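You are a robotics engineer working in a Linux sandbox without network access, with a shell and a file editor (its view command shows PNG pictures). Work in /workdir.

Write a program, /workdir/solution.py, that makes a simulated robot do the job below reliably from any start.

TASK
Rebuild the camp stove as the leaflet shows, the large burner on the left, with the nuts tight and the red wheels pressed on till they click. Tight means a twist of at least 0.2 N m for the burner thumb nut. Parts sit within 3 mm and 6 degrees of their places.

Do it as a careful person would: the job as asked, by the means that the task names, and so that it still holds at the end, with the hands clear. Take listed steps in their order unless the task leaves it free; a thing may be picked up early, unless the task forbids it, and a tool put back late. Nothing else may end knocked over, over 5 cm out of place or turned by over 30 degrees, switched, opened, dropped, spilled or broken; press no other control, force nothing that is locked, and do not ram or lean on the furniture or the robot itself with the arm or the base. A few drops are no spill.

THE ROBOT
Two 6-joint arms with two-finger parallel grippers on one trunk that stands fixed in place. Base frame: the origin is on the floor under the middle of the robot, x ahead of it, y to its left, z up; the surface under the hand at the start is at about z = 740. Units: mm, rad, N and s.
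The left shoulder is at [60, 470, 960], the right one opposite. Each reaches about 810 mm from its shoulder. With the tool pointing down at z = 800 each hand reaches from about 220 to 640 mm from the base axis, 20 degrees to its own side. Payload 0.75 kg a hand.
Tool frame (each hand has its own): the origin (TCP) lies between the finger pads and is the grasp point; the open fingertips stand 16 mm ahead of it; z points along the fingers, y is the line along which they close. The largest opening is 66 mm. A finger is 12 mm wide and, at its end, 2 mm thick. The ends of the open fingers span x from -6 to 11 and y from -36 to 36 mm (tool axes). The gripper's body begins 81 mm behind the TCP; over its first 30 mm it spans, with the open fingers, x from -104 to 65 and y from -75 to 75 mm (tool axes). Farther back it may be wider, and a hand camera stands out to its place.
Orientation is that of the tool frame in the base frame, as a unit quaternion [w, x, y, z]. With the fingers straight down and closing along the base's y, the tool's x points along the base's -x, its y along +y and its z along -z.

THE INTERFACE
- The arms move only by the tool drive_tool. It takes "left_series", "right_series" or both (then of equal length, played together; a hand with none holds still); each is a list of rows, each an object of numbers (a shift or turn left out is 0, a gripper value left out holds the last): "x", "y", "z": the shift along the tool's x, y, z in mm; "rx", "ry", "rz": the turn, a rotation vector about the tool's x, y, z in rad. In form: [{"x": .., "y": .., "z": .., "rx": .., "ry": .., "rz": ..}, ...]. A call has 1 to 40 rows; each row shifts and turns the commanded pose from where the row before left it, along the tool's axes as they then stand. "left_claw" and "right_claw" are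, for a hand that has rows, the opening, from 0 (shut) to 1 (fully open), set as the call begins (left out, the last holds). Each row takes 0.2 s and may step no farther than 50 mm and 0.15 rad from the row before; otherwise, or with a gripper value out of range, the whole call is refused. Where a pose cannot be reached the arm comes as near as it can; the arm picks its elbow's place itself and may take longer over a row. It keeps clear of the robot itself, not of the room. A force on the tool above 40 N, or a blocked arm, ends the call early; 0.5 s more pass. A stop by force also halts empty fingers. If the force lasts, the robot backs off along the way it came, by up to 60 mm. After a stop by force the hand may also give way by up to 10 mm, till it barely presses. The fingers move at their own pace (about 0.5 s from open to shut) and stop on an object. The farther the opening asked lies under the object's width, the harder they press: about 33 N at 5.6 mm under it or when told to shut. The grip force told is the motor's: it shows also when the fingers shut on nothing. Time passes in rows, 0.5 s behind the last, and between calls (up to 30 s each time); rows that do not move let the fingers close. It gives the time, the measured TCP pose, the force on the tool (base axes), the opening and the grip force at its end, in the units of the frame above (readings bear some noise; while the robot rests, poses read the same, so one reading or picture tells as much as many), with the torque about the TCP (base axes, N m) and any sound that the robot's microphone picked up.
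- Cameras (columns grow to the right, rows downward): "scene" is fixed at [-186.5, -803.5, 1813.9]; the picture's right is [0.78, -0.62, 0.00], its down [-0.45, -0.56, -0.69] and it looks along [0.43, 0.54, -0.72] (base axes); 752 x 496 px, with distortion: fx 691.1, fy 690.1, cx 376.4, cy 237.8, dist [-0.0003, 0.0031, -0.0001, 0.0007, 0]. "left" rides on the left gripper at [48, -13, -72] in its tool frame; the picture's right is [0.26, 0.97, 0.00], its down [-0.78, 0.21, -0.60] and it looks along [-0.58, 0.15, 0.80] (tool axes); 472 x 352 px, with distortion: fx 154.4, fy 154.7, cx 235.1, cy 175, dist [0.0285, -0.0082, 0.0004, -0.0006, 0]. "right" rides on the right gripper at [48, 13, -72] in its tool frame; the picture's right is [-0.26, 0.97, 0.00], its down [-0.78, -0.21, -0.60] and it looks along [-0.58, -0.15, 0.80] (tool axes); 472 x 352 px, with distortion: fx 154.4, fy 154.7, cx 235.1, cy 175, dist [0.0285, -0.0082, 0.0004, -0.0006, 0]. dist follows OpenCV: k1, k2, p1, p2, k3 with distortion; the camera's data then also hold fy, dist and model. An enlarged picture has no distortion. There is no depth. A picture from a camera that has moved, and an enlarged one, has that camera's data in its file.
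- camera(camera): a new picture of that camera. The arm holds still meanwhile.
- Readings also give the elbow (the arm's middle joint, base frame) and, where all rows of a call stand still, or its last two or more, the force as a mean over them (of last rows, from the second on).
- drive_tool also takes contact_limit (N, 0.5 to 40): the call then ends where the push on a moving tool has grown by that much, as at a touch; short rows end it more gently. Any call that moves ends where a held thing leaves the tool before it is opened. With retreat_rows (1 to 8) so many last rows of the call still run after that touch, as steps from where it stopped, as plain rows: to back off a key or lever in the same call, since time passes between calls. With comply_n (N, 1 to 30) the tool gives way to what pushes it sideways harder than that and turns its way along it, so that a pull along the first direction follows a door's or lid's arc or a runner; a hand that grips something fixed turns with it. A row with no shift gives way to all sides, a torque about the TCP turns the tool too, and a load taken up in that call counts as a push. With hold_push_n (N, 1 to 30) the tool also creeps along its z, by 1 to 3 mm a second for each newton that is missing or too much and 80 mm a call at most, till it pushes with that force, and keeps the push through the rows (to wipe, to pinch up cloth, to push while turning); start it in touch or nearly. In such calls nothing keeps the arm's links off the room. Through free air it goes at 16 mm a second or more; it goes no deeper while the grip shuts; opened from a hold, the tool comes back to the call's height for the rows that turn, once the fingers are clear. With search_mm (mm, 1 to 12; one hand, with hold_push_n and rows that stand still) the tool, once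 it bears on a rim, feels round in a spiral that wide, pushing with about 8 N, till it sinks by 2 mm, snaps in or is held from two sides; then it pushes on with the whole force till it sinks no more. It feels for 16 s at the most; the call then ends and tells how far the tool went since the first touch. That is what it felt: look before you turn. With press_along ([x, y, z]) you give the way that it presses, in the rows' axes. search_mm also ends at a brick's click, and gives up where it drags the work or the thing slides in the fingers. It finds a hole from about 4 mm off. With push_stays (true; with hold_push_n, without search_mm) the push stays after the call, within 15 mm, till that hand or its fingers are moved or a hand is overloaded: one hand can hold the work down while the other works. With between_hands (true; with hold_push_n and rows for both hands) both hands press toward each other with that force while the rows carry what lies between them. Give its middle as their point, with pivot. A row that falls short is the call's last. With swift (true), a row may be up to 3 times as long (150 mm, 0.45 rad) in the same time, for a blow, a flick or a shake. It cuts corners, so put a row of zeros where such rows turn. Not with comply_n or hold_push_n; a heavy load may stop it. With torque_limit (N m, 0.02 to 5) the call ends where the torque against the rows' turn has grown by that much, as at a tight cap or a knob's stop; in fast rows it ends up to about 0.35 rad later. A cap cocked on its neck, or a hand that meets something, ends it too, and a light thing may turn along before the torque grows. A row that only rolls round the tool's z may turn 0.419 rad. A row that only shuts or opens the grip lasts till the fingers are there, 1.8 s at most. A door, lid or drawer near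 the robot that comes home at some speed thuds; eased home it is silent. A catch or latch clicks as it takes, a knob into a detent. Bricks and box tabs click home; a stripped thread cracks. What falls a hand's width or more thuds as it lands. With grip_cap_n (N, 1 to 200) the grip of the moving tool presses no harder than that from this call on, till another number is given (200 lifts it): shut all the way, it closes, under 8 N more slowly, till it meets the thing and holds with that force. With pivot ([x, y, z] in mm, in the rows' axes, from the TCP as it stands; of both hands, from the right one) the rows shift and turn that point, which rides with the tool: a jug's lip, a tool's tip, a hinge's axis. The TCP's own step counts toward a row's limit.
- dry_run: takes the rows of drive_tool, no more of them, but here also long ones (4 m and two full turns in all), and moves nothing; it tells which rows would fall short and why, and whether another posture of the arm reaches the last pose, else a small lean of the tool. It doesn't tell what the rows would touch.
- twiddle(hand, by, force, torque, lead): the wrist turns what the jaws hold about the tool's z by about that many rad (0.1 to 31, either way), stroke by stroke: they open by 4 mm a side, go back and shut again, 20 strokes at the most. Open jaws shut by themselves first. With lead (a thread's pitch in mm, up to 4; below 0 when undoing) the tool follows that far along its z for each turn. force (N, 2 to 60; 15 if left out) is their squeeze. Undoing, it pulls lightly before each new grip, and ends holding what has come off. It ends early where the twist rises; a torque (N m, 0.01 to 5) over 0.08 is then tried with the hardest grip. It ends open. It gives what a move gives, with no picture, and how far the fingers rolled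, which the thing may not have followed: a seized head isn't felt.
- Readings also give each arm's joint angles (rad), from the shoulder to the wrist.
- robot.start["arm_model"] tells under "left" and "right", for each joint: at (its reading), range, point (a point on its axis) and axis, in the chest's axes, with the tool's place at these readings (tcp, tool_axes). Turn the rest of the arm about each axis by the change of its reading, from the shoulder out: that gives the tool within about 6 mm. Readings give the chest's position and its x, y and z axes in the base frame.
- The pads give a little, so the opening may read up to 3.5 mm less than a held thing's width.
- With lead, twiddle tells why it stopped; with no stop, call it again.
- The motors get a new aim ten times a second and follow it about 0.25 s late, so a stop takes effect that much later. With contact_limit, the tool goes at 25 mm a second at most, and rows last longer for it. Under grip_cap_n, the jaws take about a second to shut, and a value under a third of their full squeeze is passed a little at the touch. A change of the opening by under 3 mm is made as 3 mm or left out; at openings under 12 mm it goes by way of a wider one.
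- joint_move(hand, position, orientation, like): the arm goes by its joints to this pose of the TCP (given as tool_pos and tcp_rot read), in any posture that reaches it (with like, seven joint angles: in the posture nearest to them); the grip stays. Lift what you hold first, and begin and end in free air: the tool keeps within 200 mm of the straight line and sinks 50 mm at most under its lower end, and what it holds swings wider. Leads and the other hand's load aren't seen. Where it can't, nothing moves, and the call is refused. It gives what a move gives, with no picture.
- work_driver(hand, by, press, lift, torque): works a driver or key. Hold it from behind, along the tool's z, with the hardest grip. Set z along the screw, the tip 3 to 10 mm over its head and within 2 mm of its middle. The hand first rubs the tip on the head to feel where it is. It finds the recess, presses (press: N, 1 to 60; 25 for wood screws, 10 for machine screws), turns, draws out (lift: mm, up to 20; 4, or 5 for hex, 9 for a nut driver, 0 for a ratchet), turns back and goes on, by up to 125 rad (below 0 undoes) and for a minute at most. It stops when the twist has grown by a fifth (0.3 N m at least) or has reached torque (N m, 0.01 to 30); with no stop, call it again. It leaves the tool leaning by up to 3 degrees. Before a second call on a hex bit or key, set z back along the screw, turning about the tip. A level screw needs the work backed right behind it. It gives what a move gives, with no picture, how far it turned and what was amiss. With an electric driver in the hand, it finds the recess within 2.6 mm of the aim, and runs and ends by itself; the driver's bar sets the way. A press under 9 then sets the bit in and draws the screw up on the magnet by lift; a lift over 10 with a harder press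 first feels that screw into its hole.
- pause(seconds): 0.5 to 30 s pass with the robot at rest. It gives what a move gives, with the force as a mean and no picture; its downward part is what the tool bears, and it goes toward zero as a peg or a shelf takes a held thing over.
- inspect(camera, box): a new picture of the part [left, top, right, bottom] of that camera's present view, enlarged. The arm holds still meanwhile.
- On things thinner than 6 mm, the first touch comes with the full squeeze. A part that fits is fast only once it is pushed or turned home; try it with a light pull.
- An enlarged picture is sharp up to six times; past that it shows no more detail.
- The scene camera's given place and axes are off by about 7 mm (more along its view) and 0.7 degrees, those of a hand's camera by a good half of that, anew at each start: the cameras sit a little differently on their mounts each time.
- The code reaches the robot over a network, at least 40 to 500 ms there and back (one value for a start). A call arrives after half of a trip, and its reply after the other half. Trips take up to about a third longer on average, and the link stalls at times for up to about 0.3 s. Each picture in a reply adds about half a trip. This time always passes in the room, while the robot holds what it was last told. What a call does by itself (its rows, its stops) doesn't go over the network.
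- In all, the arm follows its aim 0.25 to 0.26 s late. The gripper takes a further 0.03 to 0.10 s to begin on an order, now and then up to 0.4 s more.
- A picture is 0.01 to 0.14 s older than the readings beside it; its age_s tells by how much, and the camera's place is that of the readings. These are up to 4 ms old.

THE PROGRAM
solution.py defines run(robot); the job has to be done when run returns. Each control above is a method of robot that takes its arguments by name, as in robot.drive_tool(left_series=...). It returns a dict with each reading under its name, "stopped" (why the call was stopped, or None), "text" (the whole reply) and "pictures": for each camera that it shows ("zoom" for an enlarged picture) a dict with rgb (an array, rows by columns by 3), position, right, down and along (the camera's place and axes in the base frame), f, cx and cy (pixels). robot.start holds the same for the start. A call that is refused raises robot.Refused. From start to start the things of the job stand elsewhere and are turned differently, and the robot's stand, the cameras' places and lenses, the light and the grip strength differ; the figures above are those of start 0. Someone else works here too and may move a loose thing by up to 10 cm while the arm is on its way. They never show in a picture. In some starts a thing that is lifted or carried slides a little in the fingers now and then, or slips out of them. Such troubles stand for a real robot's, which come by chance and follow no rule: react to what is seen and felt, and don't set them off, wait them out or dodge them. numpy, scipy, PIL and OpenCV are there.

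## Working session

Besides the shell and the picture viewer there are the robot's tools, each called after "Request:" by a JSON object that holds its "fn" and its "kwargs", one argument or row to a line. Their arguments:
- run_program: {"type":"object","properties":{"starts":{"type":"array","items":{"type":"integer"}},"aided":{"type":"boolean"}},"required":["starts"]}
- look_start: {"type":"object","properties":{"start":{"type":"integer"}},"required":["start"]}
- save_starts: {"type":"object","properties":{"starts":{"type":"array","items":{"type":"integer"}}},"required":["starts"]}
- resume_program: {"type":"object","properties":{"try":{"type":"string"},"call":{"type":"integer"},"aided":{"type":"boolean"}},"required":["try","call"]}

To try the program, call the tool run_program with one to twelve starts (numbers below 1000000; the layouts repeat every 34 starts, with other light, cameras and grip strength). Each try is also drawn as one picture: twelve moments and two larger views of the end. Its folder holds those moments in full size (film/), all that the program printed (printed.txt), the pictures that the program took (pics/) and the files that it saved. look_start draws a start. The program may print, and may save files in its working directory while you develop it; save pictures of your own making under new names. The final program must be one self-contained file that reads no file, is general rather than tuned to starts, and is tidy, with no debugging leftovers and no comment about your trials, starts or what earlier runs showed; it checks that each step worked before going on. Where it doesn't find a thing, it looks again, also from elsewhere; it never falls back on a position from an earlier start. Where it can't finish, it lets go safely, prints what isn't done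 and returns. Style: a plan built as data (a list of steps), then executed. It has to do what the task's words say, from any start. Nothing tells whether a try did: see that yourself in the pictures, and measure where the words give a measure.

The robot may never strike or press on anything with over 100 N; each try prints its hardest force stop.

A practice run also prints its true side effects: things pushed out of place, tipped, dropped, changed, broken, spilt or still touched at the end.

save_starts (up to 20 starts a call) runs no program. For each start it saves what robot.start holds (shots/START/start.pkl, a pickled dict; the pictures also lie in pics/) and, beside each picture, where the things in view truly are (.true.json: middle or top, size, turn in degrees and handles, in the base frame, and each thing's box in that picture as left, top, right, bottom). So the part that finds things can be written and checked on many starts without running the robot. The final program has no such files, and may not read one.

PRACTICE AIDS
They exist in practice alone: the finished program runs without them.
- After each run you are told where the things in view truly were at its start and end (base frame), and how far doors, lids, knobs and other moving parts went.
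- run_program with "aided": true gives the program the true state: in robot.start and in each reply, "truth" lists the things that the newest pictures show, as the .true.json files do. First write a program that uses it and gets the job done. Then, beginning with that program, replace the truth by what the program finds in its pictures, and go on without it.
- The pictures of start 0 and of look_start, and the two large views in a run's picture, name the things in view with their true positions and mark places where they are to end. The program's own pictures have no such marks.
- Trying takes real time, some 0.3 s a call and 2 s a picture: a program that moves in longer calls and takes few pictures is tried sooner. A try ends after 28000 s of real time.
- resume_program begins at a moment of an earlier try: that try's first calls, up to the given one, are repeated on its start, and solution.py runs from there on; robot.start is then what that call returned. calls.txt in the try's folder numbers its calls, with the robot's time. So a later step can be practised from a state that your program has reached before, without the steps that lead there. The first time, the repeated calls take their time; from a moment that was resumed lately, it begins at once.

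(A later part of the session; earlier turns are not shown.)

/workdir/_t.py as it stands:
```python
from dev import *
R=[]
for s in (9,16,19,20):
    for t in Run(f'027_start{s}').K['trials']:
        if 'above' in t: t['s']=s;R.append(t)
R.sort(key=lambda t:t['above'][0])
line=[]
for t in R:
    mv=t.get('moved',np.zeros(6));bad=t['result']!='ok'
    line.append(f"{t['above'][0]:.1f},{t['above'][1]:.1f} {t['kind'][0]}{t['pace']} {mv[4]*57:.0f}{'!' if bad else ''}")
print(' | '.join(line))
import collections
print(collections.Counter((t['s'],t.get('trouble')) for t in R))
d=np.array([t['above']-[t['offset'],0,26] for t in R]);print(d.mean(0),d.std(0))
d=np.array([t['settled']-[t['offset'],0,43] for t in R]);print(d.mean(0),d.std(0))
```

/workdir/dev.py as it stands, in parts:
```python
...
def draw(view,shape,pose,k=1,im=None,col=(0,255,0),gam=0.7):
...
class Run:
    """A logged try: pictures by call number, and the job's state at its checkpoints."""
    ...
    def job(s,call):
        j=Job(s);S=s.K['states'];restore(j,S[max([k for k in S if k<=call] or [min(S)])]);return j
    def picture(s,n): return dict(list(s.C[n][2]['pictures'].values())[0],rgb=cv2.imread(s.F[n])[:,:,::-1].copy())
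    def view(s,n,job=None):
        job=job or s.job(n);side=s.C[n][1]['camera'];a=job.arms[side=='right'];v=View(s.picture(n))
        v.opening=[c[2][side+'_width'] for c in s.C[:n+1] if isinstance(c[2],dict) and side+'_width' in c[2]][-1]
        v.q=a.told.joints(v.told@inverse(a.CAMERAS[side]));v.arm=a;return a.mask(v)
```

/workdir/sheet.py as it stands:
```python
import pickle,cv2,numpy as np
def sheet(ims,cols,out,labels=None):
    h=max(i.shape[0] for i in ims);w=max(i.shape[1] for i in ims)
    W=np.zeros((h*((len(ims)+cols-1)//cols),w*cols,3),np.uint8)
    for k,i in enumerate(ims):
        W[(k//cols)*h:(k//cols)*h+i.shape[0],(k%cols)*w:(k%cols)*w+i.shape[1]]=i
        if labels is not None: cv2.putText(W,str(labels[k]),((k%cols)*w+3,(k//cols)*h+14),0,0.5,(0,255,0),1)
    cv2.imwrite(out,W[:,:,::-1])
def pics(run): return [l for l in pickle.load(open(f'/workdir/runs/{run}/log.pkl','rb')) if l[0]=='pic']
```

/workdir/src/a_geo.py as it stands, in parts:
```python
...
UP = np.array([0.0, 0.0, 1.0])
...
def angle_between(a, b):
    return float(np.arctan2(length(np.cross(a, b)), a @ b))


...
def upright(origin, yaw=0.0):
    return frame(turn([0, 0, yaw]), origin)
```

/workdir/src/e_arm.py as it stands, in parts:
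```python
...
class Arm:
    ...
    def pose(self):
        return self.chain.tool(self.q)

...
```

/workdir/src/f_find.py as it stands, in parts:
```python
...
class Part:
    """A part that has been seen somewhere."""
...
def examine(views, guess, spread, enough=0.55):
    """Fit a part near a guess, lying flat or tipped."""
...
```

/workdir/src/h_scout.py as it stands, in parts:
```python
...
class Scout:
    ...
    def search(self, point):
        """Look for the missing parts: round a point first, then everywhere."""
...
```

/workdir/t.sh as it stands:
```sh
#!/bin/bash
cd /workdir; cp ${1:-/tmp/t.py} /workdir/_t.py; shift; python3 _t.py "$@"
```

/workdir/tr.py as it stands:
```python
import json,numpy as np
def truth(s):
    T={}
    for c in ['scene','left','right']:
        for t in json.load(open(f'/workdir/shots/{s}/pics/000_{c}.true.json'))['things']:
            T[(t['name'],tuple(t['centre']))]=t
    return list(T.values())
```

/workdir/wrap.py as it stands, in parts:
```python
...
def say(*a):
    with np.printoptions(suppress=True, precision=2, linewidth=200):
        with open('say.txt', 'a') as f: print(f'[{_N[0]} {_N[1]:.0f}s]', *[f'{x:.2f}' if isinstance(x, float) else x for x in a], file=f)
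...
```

View /workdir/runs/028_start25/film.png

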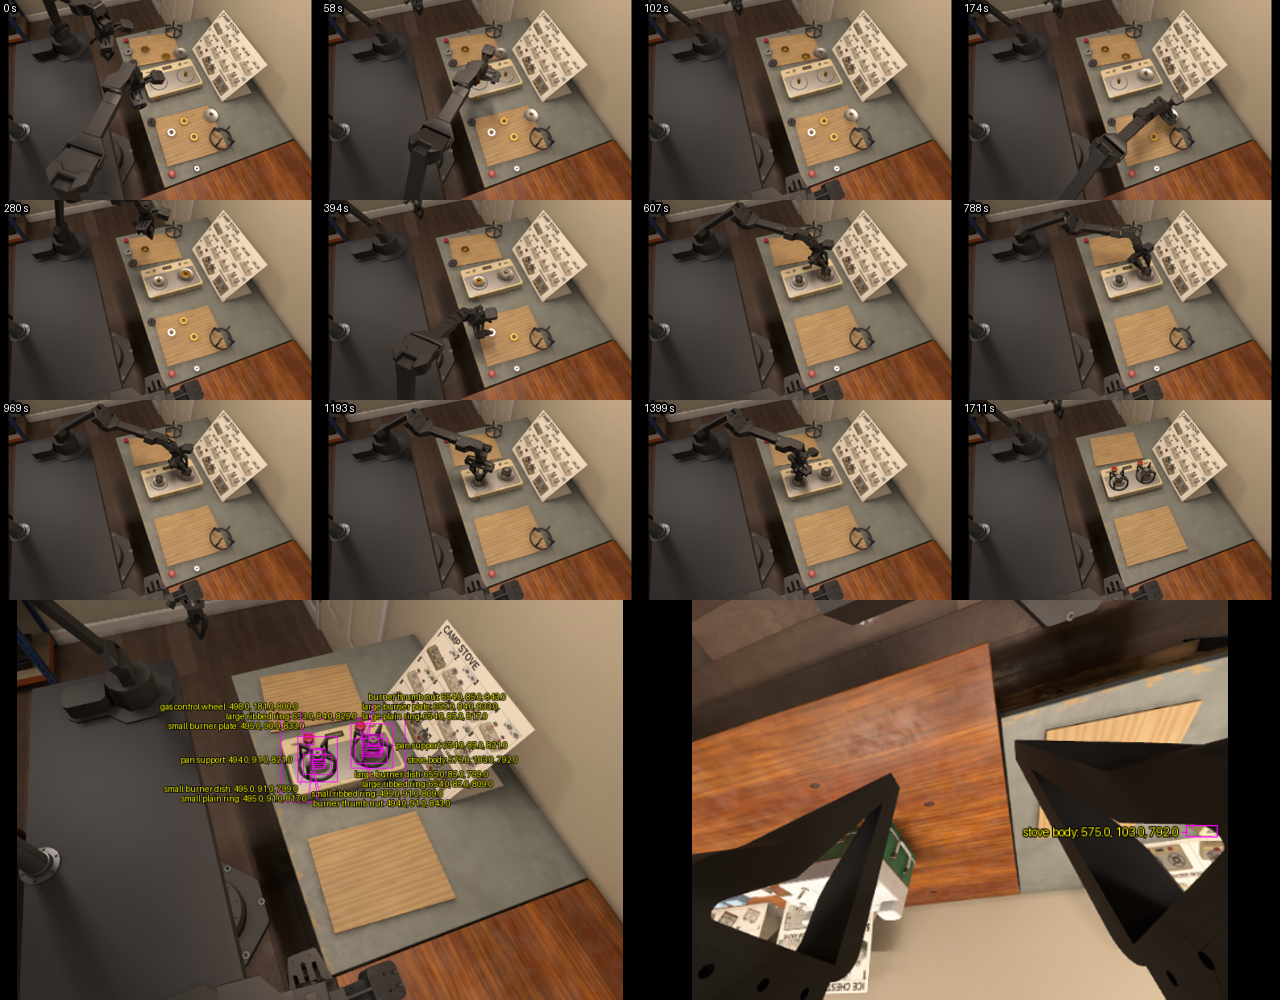

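```bash
cd /workdir; g(){ grep -B$3 -A$4 -m1 "$2" runs/028_start$1/say.txt | grep -v "local stove" | cut -c1-150; echo; }; g 14 "out of the left" 7 12; g 31 "force on the tool" 6 0; g 24 "does not get there" 8 14
```

```text
[69 124s] checkpoint 1
[69 124s] STEP fit the large dish as layer 1
[69 124s]    way cost 19.25 60
[69 124s] fetch large dish left Poke 0.90 [750.83 208.17 753.67] [690.   240.   747.78]
[71 140s]   close look large dish 0.56 [751.54 208.25 755.84] [0.71 0.09 2.17] 11.91
[75 147s]   down [ 0.75 -1.18  3.02] [-10.    2.4   6. ]
[76 148s]   down [ 2.39 -1.44  3.19] [-11.9   3.6   8.2]
[76 148s] TROUBLE out of the left arm's reach
[84 167s]   refound stove 0.77 1441 [ 0.17  0.33  0.04  0.16 -0.05 -0.04]
[84 167s]    way cost 18.92 60
[84 167s] fetch large dish left Poke 0.90 [751.54 208.25 755.84] [680.   220.   749.97]
[87 182s]   close look large dish 0.52 [753.05 205.84 755.21] [ 1.51 -2.42 -0.63] 11.42
[90 187s]   down [ 2.23 -0.01  3.7 ] [-7.   4.7  5.4]
[90 187s] TROUBLE out of the left arm's reach
[98 206s]   refound stove 0.77 1439 [-0.23 -0.16 -0.03  0.17 -0.06  0.  ]
[98 206s]    way cost 99 60
[98 206s] TROUBLE no hand can bring the large dish to its place
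[103 212s]   refound stove 0.77 1439 [ 0.16  0.   -0.1   0.17 -0.07  0.01]
[103 212s]    way cost 99 60
[103 212s] TROUBLE no hand can bring the large dish to its place

[180 335s] checkpoint 6
[180 335s] STEP fit the small plain ring as layer 3
[180 335s]    way cost 4.60 60
[180 335s] fetch small plain ring right Grasp 0.15 [ 328.77 -409.33  742.9 ] direct
[183 348s]   close look small plain ring 0.75 [ 329.67 -409.58  742.53] [ 0.9  -0.26 -0.38] 0.35
[186 354s]   down [ 0.59  0.78 -0.15] [0.2 0.7 9.7]
[187 354s] TROUBLE the right arm stopped: stopped in row 1 (right hand): the force on the tool passed its limit at 40 N (the readings are from after t

[804 1706s]   on seat pan support 0.56 [ 0.91  0.38  0.07  0.08 -0.49 -0.23]
[804 1706s] checkpoint 14
[804 1706s] STEP set a pan support round the small burner
[804 1706s]    way cost 0.97 60
[804 1706s] fetch pan support right Grasp 0.15 [ 688.3  -459.88  781.69] direct
[807 1719s]   close look pan support 0.72 [ 688.94 -459.29  780.74] [ 0.64  0.58 -0.95] 0.36
[811 1727s]   down [-0.22  0.06 -0.24] [1.2 0.2 3.3]
[812 1729s]   gripped 7.30 7.30 [-0.32  0.06 -0.74]
[815 1736s] TROUBLE the right arm does not get there
[820 1743s]   refound stove 0.54 932 [ 0.2   0.25  0.41  0.03  0.08 -0.04]
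[822 1748s]   on seat pan support 0.19 [ 1.69  2.17 -5.74 -2.12 -0.86 -0.38]
[824 1752s]   on seat pan support 0.24 [-1.1   2.25 -7.83 -1.45 -0.89 -0.89]
[826 1758s]   on seat pan support 0.13 [-0.56  1.53 -1.85 -1.26 -0.11  1.75]
[857 1819s]   part red wheel [ 460.22 -379.33  757.82] 0.67 0.80
[857 1819s]   part red wheel [454.05 383.55 757.6 ] 2.46 0.78
[893 1888s]   part red wheel [ 460.36 -379.44  757.56] 0.34 0.79
[893 1888s]   part red wheel [453.84 383.63 757.43] 1.22 0.77
[899 1920s]   caught 0.12 [ 3.92  0.88 12.22 -4.73 -5.04 12.16]
[899 1920s] TROUBLE no pan support is to be seen
[906 1942s]   refound stove 0.76 956 [ 0.1  -0.16  0.46  0.    0.05  0.04]
```

```bash
cd /workdir; awk '{n=substr($1,2)+0; if(n>=900&&n<=935)print}' runs/028_start24/say.txt | grep -v "local stove" | cut -c1-150; cat > /tmp/t.py <<'E'
from dev import *
r=Run('028_start24')
for n in list(range(812,821))+list(range(900,906)):
    c=r.C[n]
    if 'right_tool_pos' in c[2]: print(n,c[0],len(c[1].get('right_series',[])),c[1].get('right_claw'),c[2]['right_tool_pos'],c[2]['right_width'],np.round(c[2]['right_joint angles'],2),c[2].get('stopped'),c[2].get('heard'))
for m in r.K['moves']:
    if 814<=m[1]<=815: print(m[1],m[2],m[3])
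print(r.C[815][2]['text'][:500])
ims=[cv2.resize(r.picture(n)['rgb'],(400,298)) for n in (820,824,828,906)  if n in r.F]
cv2.imwrite('pics/a.png',np.hstack(ims)[:,:,::-1])
E
./t.sh
```

```text
[906 1942s]   refound stove 0.76 956 [ 0.1  -0.16  0.46  0.    0.05  0.04]
[908 1947s]   on seat pan support 0.08 [ 0.41  1.4  -7.96 -0.37  0.18  0.38]
[910 1951s]   on seat pan support 0.07 [-0.41 -3.73 -0.16 -3.23 -2.92  5.7 ]
[912 1957s]   on seat pan support 0.10 [ 2.23  1.5  -7.61 -2.08  2.36  0.21]
[918 1974s]   part pan support [ 490.14 -149.79  821.62] 5.06 0.68
[918 1974s]    way cost 1.71 60
[918 1974s] fetch pan support right Grasp 0.42 [ 490.14 -149.79  821.62] direct
[920 1981s]   close look pan support 0.71 [ 490.03 -149.98  821.41] [-0.1  -0.19 -0.21] 4.89
[923 1988s]   down [ 0.65  0.26 -0.83] [0.8 0.5 4. ]
[924 1989s]   gripped 7.30 7.30 [ 0.78  0.04 -1.33]
[928 1996s]   in hand 0.71 0.71 0.71 399 [ 0.51 -0.43  0.53 -0.25 -0.05 -0.29] 7.30
812 drive_tool 3 0.0 [659.9, -480.9, 819.3] 7.3 [-0.05  0.97  0.    0.82  0.11  1.22 -0.62] None None
813 drive_tool 3 None [657.5, -480.5, 825.7] 7.3 [-0.05  0.96  0.    0.81  0.11  1.26 -0.62] None None
814 drive_tool 4 None [655.4, -481.7, 862.9] 7.3 [-0.05  0.93  0.    0.74  0.1   1.36 -0.61] None None
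815 drive_tool 15 None [576.6, -198.6, 947.6] 11.9 [ 0.47  0.76  0.    0.79  0.03  1.42 -0.26] None None
816 pause 0 None [576.5, -198.3, 947.7] 11.9 [ 0.48  0.76  0.    0.79  0.03  1.42 -0.26] None None
817 joint_move 0 None [576.3, -198.2, 947.7] 11.9 [ 0.48  0.76  0.    0.79  0.03  1.42 -0.26] None None
818 joint_move 0 None [581.2, -208.1, 943.5] 10.1 [ 0.46  0.76  0.    0.8   0.02  1.42 -0.26] None None
819 drive_tool 11 0.0 [491.6, -154.2, 1047.9] 7.3 [ 0.62  0.48  0.    0.94  0.03  1.49 -0.01] None None
900 pause 0 None [543.5, -161.9, 916.2] 8.8 [ 0.66  0.65  0.    1.11 -0.29  1.14  1.03] None None
901 joint_move 0 None [543.4, -161.9, 916.2] 8.8 [ 0.66  0.65  0.    1.11 -0.29  1.14  1.03] None None
902 drive_tool 3 0.28484848484848485 [541.1, -157.1, 914.4] 18.5 [ 0.66  0.65  0.    1.12 -0.28  1.13  1.04] None None
903 drive_tool 7 None [539.2, -155.5, 987.5] 18.5 [ 0.67  0.62  0.    0.92 -0.25  1.35  0.97] None None
904 joint_move 0 None [538.8, -155.0, 984.8] 18.5 [ 0.67  0.63  0.    0.92 -0.25  1.35  0.97] None None
905 drive_tool 13 0.0 [491.2, -155.0, 1055.5] 0.0 [ 0.62  0.47  0.    0.93  0.02  1.49 -0.01] None None
814 [-0.05  0.87  0.72  0.1   1.38 -0.61] [-0.05  0.93  0.75  0.1   1.36 -0.61]
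815 [ 0.51  0.72  0.8   0.06  1.42 -0.27] [ 0.47  0.76  0.79  0.03  1.42 -0.26]
clock: 1736.0
left_tool_pos: [297.7, 476.7, 1021.5]
left_tcp_rot: [0.021, -0.015, 1.0, -0.001]
left_wrist_force: [2.8, 0.5, 0.4]
left_mean force: [2.85, -0.01, -0.13]
left_torque: [-0.03, -0.03, -0.04]
left_width: 17.5
left_gripper_force: 0.0
left_joint angles: [-0.031, -0.421, 0.0, 2.115, 0.003, 1.407, -0.003]
left_elbow: [-8.0, 468.0, 1258.2]
right_tool_pos: [576.6, -198.6, 947.6]
right_tcp_rot: [0.084, -0.356, 0.93, 0.025]
right_wrist_force: [20.1, 0.0, 6.2]
right_mean force: [19.32, 0.55, 6.
```

View /workdir/pics/a.png

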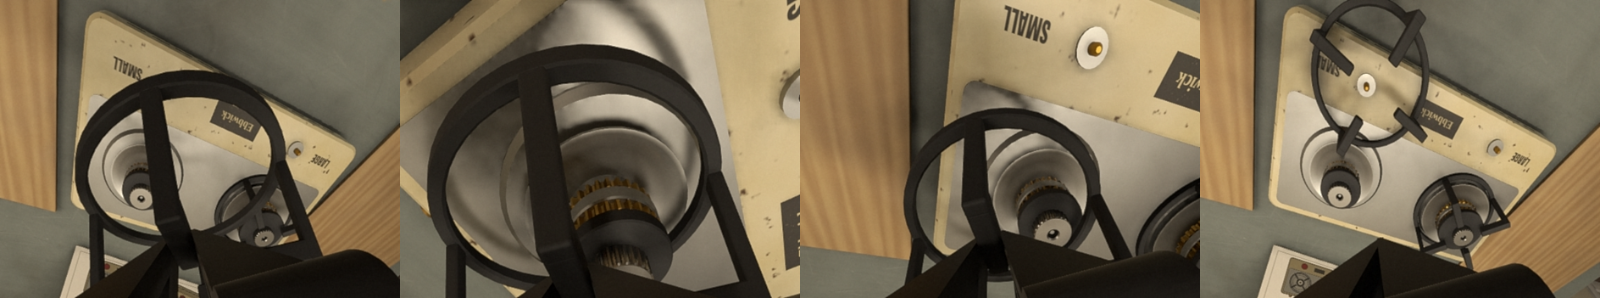

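```bash
cd /workdir; python3 - <<'E'
import glob,re
import numpy as np
for f in sorted(glob.glob('runs/028*/say.txt')+glob.glob('runs/024*/say.txt')):
    kind='';out=[];first=False
    for l in open(f):
        m=re.search(r'\] fetch (.*) (left|right)',l)
        if m: kind=m.group(1);first=True
        if 'in hand' in l:
            v=np.array(l.split('[')[2].split(']')[0].split(),float)
            if first and (np.abs(v[:3]).max()>2.5 or np.abs(v[3:]).max()>2): out.append(f"{kind}@{l.split()[0][1:]} {v[[0,2,4]].round(0).astype(int).tolist()}")
            first=False
    if out: print(f.split('/')[1],'; '.join(out))
E
grep "fetch pan\|in hand" runs/028_start24/say.txt | grep -A2 "fetch pan" | cut -c1-120 | head -4
```

```text
024_start0 small ribbed ring@231 [0, -5, 10]
024_start1 large plain ring@274 [3, 1, 0]; large ribbed ring@319 [3, 0, 0]
024_start10 small ribbed ring@152 [0, -3, 2]; thumb nut@307 [1, -2, 3]
024_start11 red wheel@827 [0, 0, -3]
024_start5 pan support@761 [-2, -1, 3]
024_start6 large dish@80 [3, 0, -1]; small ribbed ring@144 [3, -1, -1]; small ribbed ring@177 [3, -1, 0]; small ribbed ring@263 [3, -1, 3]
024_start8 pan support@699 [-2, -1, 2]
028_start15 red wheel@847 [-2, 1, 8]
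028_start22 small ribbed ring@183 [3, -1, 0]; small ribbed ring@266 [4, -1, 0]
028_start24 thumb nut@565 [0, -4, 0]
028_start25 large dish@81 [3, 0, 0]; small plate@309 [3, 1, -1]; red wheel@937 [3, 0, 0]
028_start28 small plain ring@198 [3, 0, 0]
028_start29 pan support@972 [-2, -2, 2]
028_start30 large plate@330 [0, -5, -2]
028_start31 large plate@270 [4, 0, 0]
[775 1645s] fetch pan support left Grasp 0.62 [758.23 319.2  778.2 ] direct
[787 1678s]   in hand 0.70 0.70 0.70 529 [-0.94  0.02  0.77  0.23  0.43  0.35] 7.30
[800 1700s]   in hand 0.57 0.57 0.57 531 [-0.34  0.26  0.05  0.25  0.22  0.07] 7.30
[804 1706s] fetch pan support right Grasp 0.15 [ 688.3  -459.88  781.69] direct
```

```bash
cd /workdir; cat > /tmp/t.py <<'E'
from dev import *
r=Run('028_start14');j=r.job(70);p=[p for p in j.bench.loose if p.kind.name=='large dish'][0]
print(p.middle,np.degrees(angle_between(UP,p.pose[:3,2])),p.score)
ims=[]
for n in (71,87):
    v=r.view(n,j);f=examine([v],p,6);print(f.score,f.middle,f.pose[:3,2]);g=examine([v],Part(p.kind,upright(p.middle-6*UP)),6,0);print(g.score,g.middle,g.pose[:3,2])
    ims.append(draw(v,p.kind.shape,f.pose,1))
cv2.imwrite('pics/a.png',np.hstack(ims)[:,:,::-1])
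for m in r.K['moves']:
    if 72<=m[1]<=76 : print(m[1],m[2][:3]*1e3,m[3][:3]*1e3)
print(r.start['arm_model']['left']['range'])
import glob
P=[]
for d in glob.glob('runs/028*')+glob.glob('runs/024*'):
    C,K=pickle.load(open(d+'/log.pkl','rb'))
    for n,c in enumerate(C):
        for s in('left','right'):
            if c[0]=='drive_tool' and c[1].get(s+'_claw')==0 and len(c[1][s+'_series'])==3 and isinstance(c[2],dict) and s+'_wrist_force' in C[n-1][2] and c[2][s+'_tool_pos'][2]<785:
                P.append((C[n-1][2][s+'_wrist_force'][2],c[2][s+'_wrist_force'][2],c[2][s+'_tool_pos'][2]-C[n-1][2][s+'_tool_pos'][2],bool(c[2]['stopped'])))
P=np.array(P);print(len(P))
for a,b in((-9,3),(3,5),(5,7),(7,9),(9,12),(12,40)):
    m=(P[:,0]>=a)&(P[:,0]<b);print(a,b,m.sum(),P[m].mean(0),P[m].max(0))
E
./t.sh
```

```text
[750.83 208.17 753.67] 10.889433507757667 0.5905657267385152
0.5574929773414282 [751.54 208.25 755.84] [0.21 0.01 0.98]
0.5645290518165945 [751.6  208.16 755.75] [0.2  0.02 0.98]
0.5149790949508201 [753.07 205.84 755.2 ] [0.2  0.01 0.98]
0.4534154939180105 [752.92 205.83 755.26] [0.17 0.   0.98]
72 [-286.77 1129.96  788.73] [-284.54 1135.43  805.66]
73 [-286.76 1150.8   781.35] [-283.89 1158.7   796.33]
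74 [-287.38 1154.66  778.54] [-286.29 1158.93  798.06]
75 [-283.75 1195.36  756.68] [-285.   1199.31  770.95]
76 [-288.73 1207.06  741.05] [-285.76 1205.13  760.74]
[[-3.05433, 3.05433], [-1.81514, 1.22173], [0.0, 0.0], [0.03491, 3.10669], [-3.05433, 3.05433], [-1.8326, 2.19911], [-3.05433, 3.05433]]
325
-9 3 43 [ 2.63  4.67 -0.29  0.  ] [2.9 8.9 0.5 0. ]
3 5 225 [ 3.8   4.64 -0.22  0.  ] [4.9 9.7 1.1 0. ]
5 7 26 [ 5.68  5.62 -0.09  0.  ] [ 6.8 11.2  0.7  0. ]
7 9 13 [ 7.88  7.54 -0.05  0.  ] [ 8.7 11.1  0.2  0. ]
9 12 9 [10.02  9.53 -0.12  0.11] [11.4 14.8  0.   1. ]
12 40 9 [22.28 18.52 -0.46  0.11] [36.2 31.   0.2  1. ]
```

```bash
cd /workdir && wc -l src/*.py && cat src/e_arm.py
```

```text
    84 src/a_geo.py
   308 src/b_view.py
   115 src/c_things.py
    62 src/d_chain.py
   264 src/e_arm.py
   130 src/f_find.py
   301 src/g_bench.py
   221 src/h_scout.py
   431 src/i_job.py
    39 src/z_run.py
  1955 total


# ---------------------------------------------------------------- moving and looking

class Trouble(Exception):
    """A step did not work out."""


def straight(start, end, pace, swing=0.12):
    """Poses along the straight way from start to end, at most pace (mm) and swing (rad) apart."""
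    shift, spin = end[:3, 3] - start[:3, 3], turn_vector(end[:3, :3] @ start[:3, :3].T)
    count = int(np.ceil(max(length(shift) / pace, length(spin) / swing, 1)))
    return [frame(turn(spin * k / count) @ start[:3, :3], start[:3, 3] + shift * k / count)
            for k in range(1, count + 1)]


class Arm:
    """One arm with its hand and camera. Poses are true poses, as far as the calibration goes."""

    CAMERAS = {"left": frame(turn([-0.5439, -0.41837, 1.26417]), [48.3, -12.9, -72.1]),
               "right": frame(turn([-0.44808, -0.58243, 1.75928]), [48.3, 12.9, -72.1])}
    ERROR_SPREAD = np.array([.03, .03, .03, .06, .06, .06, 20, 20, 6, .012, .012, .02, .7, .7, .7, .004, .004, .004])
    STIFFNESS = np.array([43, 265, 227, 10, 37, 10.4])
    LEAST_MOVE = 1e-3 * np.array([1, 2, 2.5, 2.5, 2.5, 2.5])
    RESOLUTION = np.repeat([0.1, np.radians(0.01)], 3)
    ROLL_FRICTION = 0.035
    FULL_OPENING = 66.0

    def __init__(self, robot, side, reading):
        self.robot, self.side = robot, side
        self.shoulder = np.add(robot.start["chest position"], robot.start["arm_model"][side]["point"][1])
        self.told = self.chain = Chain(self.shoulder)
        self.mount = self.CAMERAS[side]
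        self.lens = View(robot.start["pictures"][side])
        self.sightings, self.paints, self.sounds = [], [], []
        self.load = self.grasp = None
        self.take(reading)
        self.learnt = np.zeros((2, 6))
        self.command = self.q + self.play(self.q).mean(0)
        self.travel = np.zeros(6)

    def take(self, reply):
        w, x, y, z = reply[f"{self.side}_tcp_rot"]
        self.q = self.told.joints(frame(Rotation.from_quat([x, y, z, w]).as_matrix(), reply[f"{self.side}_tool_pos"]))
        self.opening, self.angles = reply[f"{self.side}_width"], reply[f"{self.side}_joint angles"]
        self.twist = -self.told.tool(self.q)[:3, 2] @ reply[f"{self.side}_torque"] - self.ROLL_FRICTION
        self.force = np.array(reply[f"{self.side}_wrist_force"])  #dev
        if reply.get("heard"):
            self.sounds.append(str(reply["heard"]))
            say('  HEARD', reply["heard"])  #dev

    @property
    def pose(self):
        return self.chain.tool(self.q)

    def heading_to(self, point):
        return float(np.arctan2(*(point - self.shoulder)[1::-1]))

    def drawn_in(self, pose, room=0.0):
        """The pose, moved toward the shoulder as far as is needed to bring it within reach."""
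        way = unit((self.shoulder - pose[:3, 3]) * [1, 1, 0])
        for distance in range(0, 400, 10):
            if self.chain.room(shifted(pose, distance * way)) > room:
                return shifted(pose, distance * way)
        return None

    def play(self, q):
        """How far each joint's command has to lead its reading, when the joint turns up and when it turns down."""
        lever = (np.sin(q[1] + Chain.BEND) + np.sin(q[1] + q[2])) / 2
        return self.learnt + 1e-3 * np.array([[1.5, 8 - 20 * lever, 0, 2, 2, 3], [-1.5, -55 * lever, -9, -2, -5, -3]])

    def rows_to(self, command):
        """Rows that lead to this command along a straight line in the joints, in the steps that the drive resolves."""
        for count in range(1, 200):
            poses = [self.told.tool(q) for q in np.linspace(self.command, command, count + 1)]
            steps = [step_between(a, b) for a, b in zip(poses, poses[1:])]
            if all(length(step[:3]) < 48 and length(step[3:]) < 0.145 for step in steps):
                break
        rows, reached = [], poses[0]
        for pose in poses[1:]:
            step = np.rint(step_between(reached, pose) / self.RESOLUTION) * self.RESOLUTION
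            rows.append(dict(zip(("x", "y", "z", "rx", "ry", "rz"), step.tolist())))
            reached = nudged(reached, step)
        self.command = self.told.joints(reached)
        return rows

    def send(self, commands, opening=None, rest=2):
        """Drive through these joint commands, then rest for some rows."""
        rows = [row for command in commands for row in self.rows_to(command)] + [{"x": 0.0}] * rest
        claw = {} if opening is None else {f"{self.side}_claw": float(np.clip(opening / self.FULL_OPENING, 0, 1))}
        for first in range(0, len(rows), 40):
            try:
                reply = self.robot.drive_tool(**{f"{self.side}_series": rows[first:first + 40]}, **claw)
                self.take(reply)
            except self.robot.Refused as refusal:
                reply = {"stopped": refusal}
            if reply["stopped"]:
                self.command = self.q.copy()
                raise Trouble(f"the {self.side} arm stopped: {reply['stopped']}")
        _KEEP.setdefault('moves', []).append((self.side, _N[0], self.command.copy(), self.q.copy(), self.travel.copy(), self.learnt.copy(), self.load and self.load.kind.name, rest))  #dev

    def commands(self, poses):
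        """Joint commands that take the tool through these poses, with the joints' play taken up first."""
        out, before, lead = [], self.q, self.command - self.q
        for pose in poses:
            q = self.chain.joints(pose)
            change, play = q - before, self.play(q)
            if q[2] < 0.3 or q[1] > 1.225 or np.abs(change).max() > 1.5:
                raise Trouble(f"out of the {self.side} arm's reach")
            moving = np.abs(change) > self.LEAST_MOVE / len(poses)
            lead = np.where(moving, np.where(change > 0, play[0], play[1]), lead)
            self.travel = np.where(moving, np.where(self.travel * change > 0, self.travel, 0) + change, self.travel)
            if not out:
                out.append(before + lead)
            out.append(q + lead)
            before = q
        return [np.minimum(command, [3, 1.22, 3.1, 3, 2.19, 3.04]) for command in out]

    def follow(self, poses, free=True, rest=2, opening=None):
        """Move through the poses; in free air, learn from where the joints come to rest."""
        self.travel = np.zeros(6)
        self.send(self.commands(poses), opening, rest)
        _KEEP.setdefault('free', {})[_N[0]] = free  #dev
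        if free and rest:
            miss = self.command - self.q - self.play(self.q)
            went = np.array([self.travel > 0.004, self.travel < -0.004])
            self.learnt += np.clip((miss * went).sum(0), -0.012, 0.012) * np.where(went, 0.3, 0.15)

    def jump(self, pose):
        """Go to a pose in open air by the joints; afterwards the command is exactly known."""
        command = self.chain.joints(pose)
        told = self.told.tool(command)
        x, y, z, w = Rotation.from_matrix(told[:3, :3]).as_quat().tolist()
        try:
            reply = self.robot.joint_move(hand=self.side, position=told[:3, 3].tolist(), orientation=[w, x, y, z],
                                          like=list(self.angles))
        except self.robot.Refused:
            say('  JUMP REFUSED')  #dev
            return self.go(pose)
        self.take(reply)
        self.command = self.q.copy() if reply["stopped"] else command

    def go(self, *poses, pace=40.0, **options):
        """Move straight to each pose in turn."""
        way = [self.pose]
        for pose in poses:
            way += straight(way[-1], pose, pace)
        self.follow(way[1:], **options)

    def rise(self, height, **options):
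        goal = self.drawn_in(shifted(self.pose, height * UP), -0.05)
        self.go(self.pose if goal is None else goal, pace=20, **options)

    def miss(self, goal, point):
        """How far a point on the tool is from where it would be with the tool at the goal."""
        return place(self.pose, point) - place(goal, point)

    def settle(self, goal, point, high, low, sideways=0.8):
        """Come down toward the goal from high to low (mm) in stages, until a point on the tool is right above it."""
        for height in np.linspace(high, low, 4):
            self.go(shifted(goal, height * UP), pace=10)
            _KEEP.setdefault('settle', []).append((_N[0], self.miss(shifted(goal, height * UP), point)))  #dev
            if length(self.miss(goal, point)[:2]) < sideways:
                break

    def sink(self, goal, point, most):
        """Come down the last bit to the goal; while friction holds the tool up by less than most (mm), aim lower."""
        aimed, lower = goal, 0.0
        for _ in range(3):
            self.go(aimed, pace=5, free=False)
            miss = self.miss(goal, point)
            say('  down', miss, self.force)  #dev
            if not 1.3 < miss[2] < most or lower > 3:
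                break
            lower += 0.8 * miss[2]
            aimed = shifted(goal, [miss[0], miss[1], -lower])

    def level(self, goal, point, low, high):
        """Go to the goal and correct the height until a point on the tool is from low to high (mm) above its place."""
        aimed, lower = goal, 0.0
        for _ in range(5):
            self.go(aimed, pace=5, free=False)
            miss = self.miss(goal, point)
            if low < miss[2] < high:
                break
            say('  level', miss)  #dev
            lower = 0.7 * miss[2] + (lower if lower * miss[2] > 0 else 0.0)
            aimed = shifted(goal, [miss[0], miss[1], -lower])

    def bear_down(self, force):
        """Push straight down on what the tool touches by so many more newtons."""
        self.send([self.command - 1e-3 * force * self.chain.jacobian(self.q)[2] / self.STIFFNESS])

    def grip(self, opening):
        self.send([], opening, rest=3)

    def look(self, points=None, box=None):
        """A picture from the hand's camera; an enlarged one of the box or round the points, if given."""
        box = box if points is None else self.box_round(points)
        if box is None:
            picture = self.robot.camera(camera=self.side)["pictures"][self.side]
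        else:
            picture = self.robot.inspect(camera=self.side, box=box)["pictures"]["zoom"]
        view = View(picture)
        view.q, view.opening = self.told.joints(view.told @ inverse(self.CAMERAS[self.side])), self.opening
        view.call = _N[0]  #dev
        return self.mask(view)

    def mask(self, view):
        """Set the view's pose by the present calibration and blank out the fingers."""
        view.tool = self.chain.tool(view.q)
        view.pose, view.paint = view.tool @ self.mount, np.median(self.paints or [(200, 200, 200)], 0)
        view.free[:] = 1
        for hull in finger_hulls(view.opening):
            view.cover(place(view.tool, hull), 1.5 * view.f[0] / 154)
        return view

    def box_round(self, points):
        lens = self.lens
        lens.pose = self.pose @ self.mount
        uv = np.clip(lens.project(points), 0, [lens.width - 1, lens.height - 1])
        size = max(np.ptp(uv[:, 0]), np.ptp(uv[:, 1]) * lens.width / lens.height, 78) / lens.width
        if size > 0.7:
            return None
        half = size * np.array([lens.width, lens.height]) / 2
        middle = np.clip((uv.min(0) + uv.max(0)) / 2, half, [lens.width - 1, lens.height - 1] - half)
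        return np.rint(np.r_[middle - half, middle + half]).astype(int).tolist()

    def find_fingers(self, views):
        """Find how the camera sits on the hand from views of the fingers at different openings."""
        sights = []
        for view in views:
            bare = copy.copy(view)
            bare.pose, bare.free = self.CAMERAS[self.side], np.ones_like(view.free)
            sights.append((bare, finger_shape(view.opening)))
        found = best_fit([fit(sights, frame(None, [x, y, 0]), [4, 4, 4, .005, .005, .005], 3, np.eye(4))
                          for x in (-6, 0, 6) for y in (-4, 0, 4)])
        say('fingers', self.side, found.score, found.pose[:3, 3])  #dev
        if found.score > 0.5:
            self.mount = inverse(found.pose) @ self.CAMERAS[self.side]
        return found.score > 0.5

    def add_sighting(self, view, found, stove):
        """Note where the camera truly was, going by a fit of the stove."""
        local = inverse(view.pose) @ found.pose
        rotation, lever = local[:3, :3], np.cross(np.eye(3), local[:3, 3])
        carry = np.block([[rotation, lever @ rotation], [np.zeros((3, 3)), rotation]])
        cov = 6 * carry @ found.cov @ carry.T + np.diag([.5, .5, .5, .002, .002, .002]) ** 2
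        self.sightings.append((view.q, stove @ inverse(local), np.linalg.cholesky(np.linalg.inv(cov)).T))

    def calibrate(self):
        """Fit the errors of the readings to the sightings. Gives each sighting's misfit."""
        def misfits(errors):
            chain = Chain(self.shoulder, errors * self.ERROR_SPREAD)
            return np.array([weight @ step_between(seen, chain.tool(q) @ self.mount)
                             for q, seen, weight in self.sightings])

        def softened(errors):
            miss = misfits(errors)
            return np.r_[(miss / (1 + (miss ** 2).sum(1, keepdims=True) / 25) ** 0.25).ravel(), errors]

        errors = least_squares(softened, self.chain.errors / self.ERROR_SPREAD, method="lm", xtol=1e-4).x
        self.chain = Chain(self.shoulder, errors * self.ERROR_SPREAD)
        return np.linalg.norm(misfits(errors), axis=1)
```

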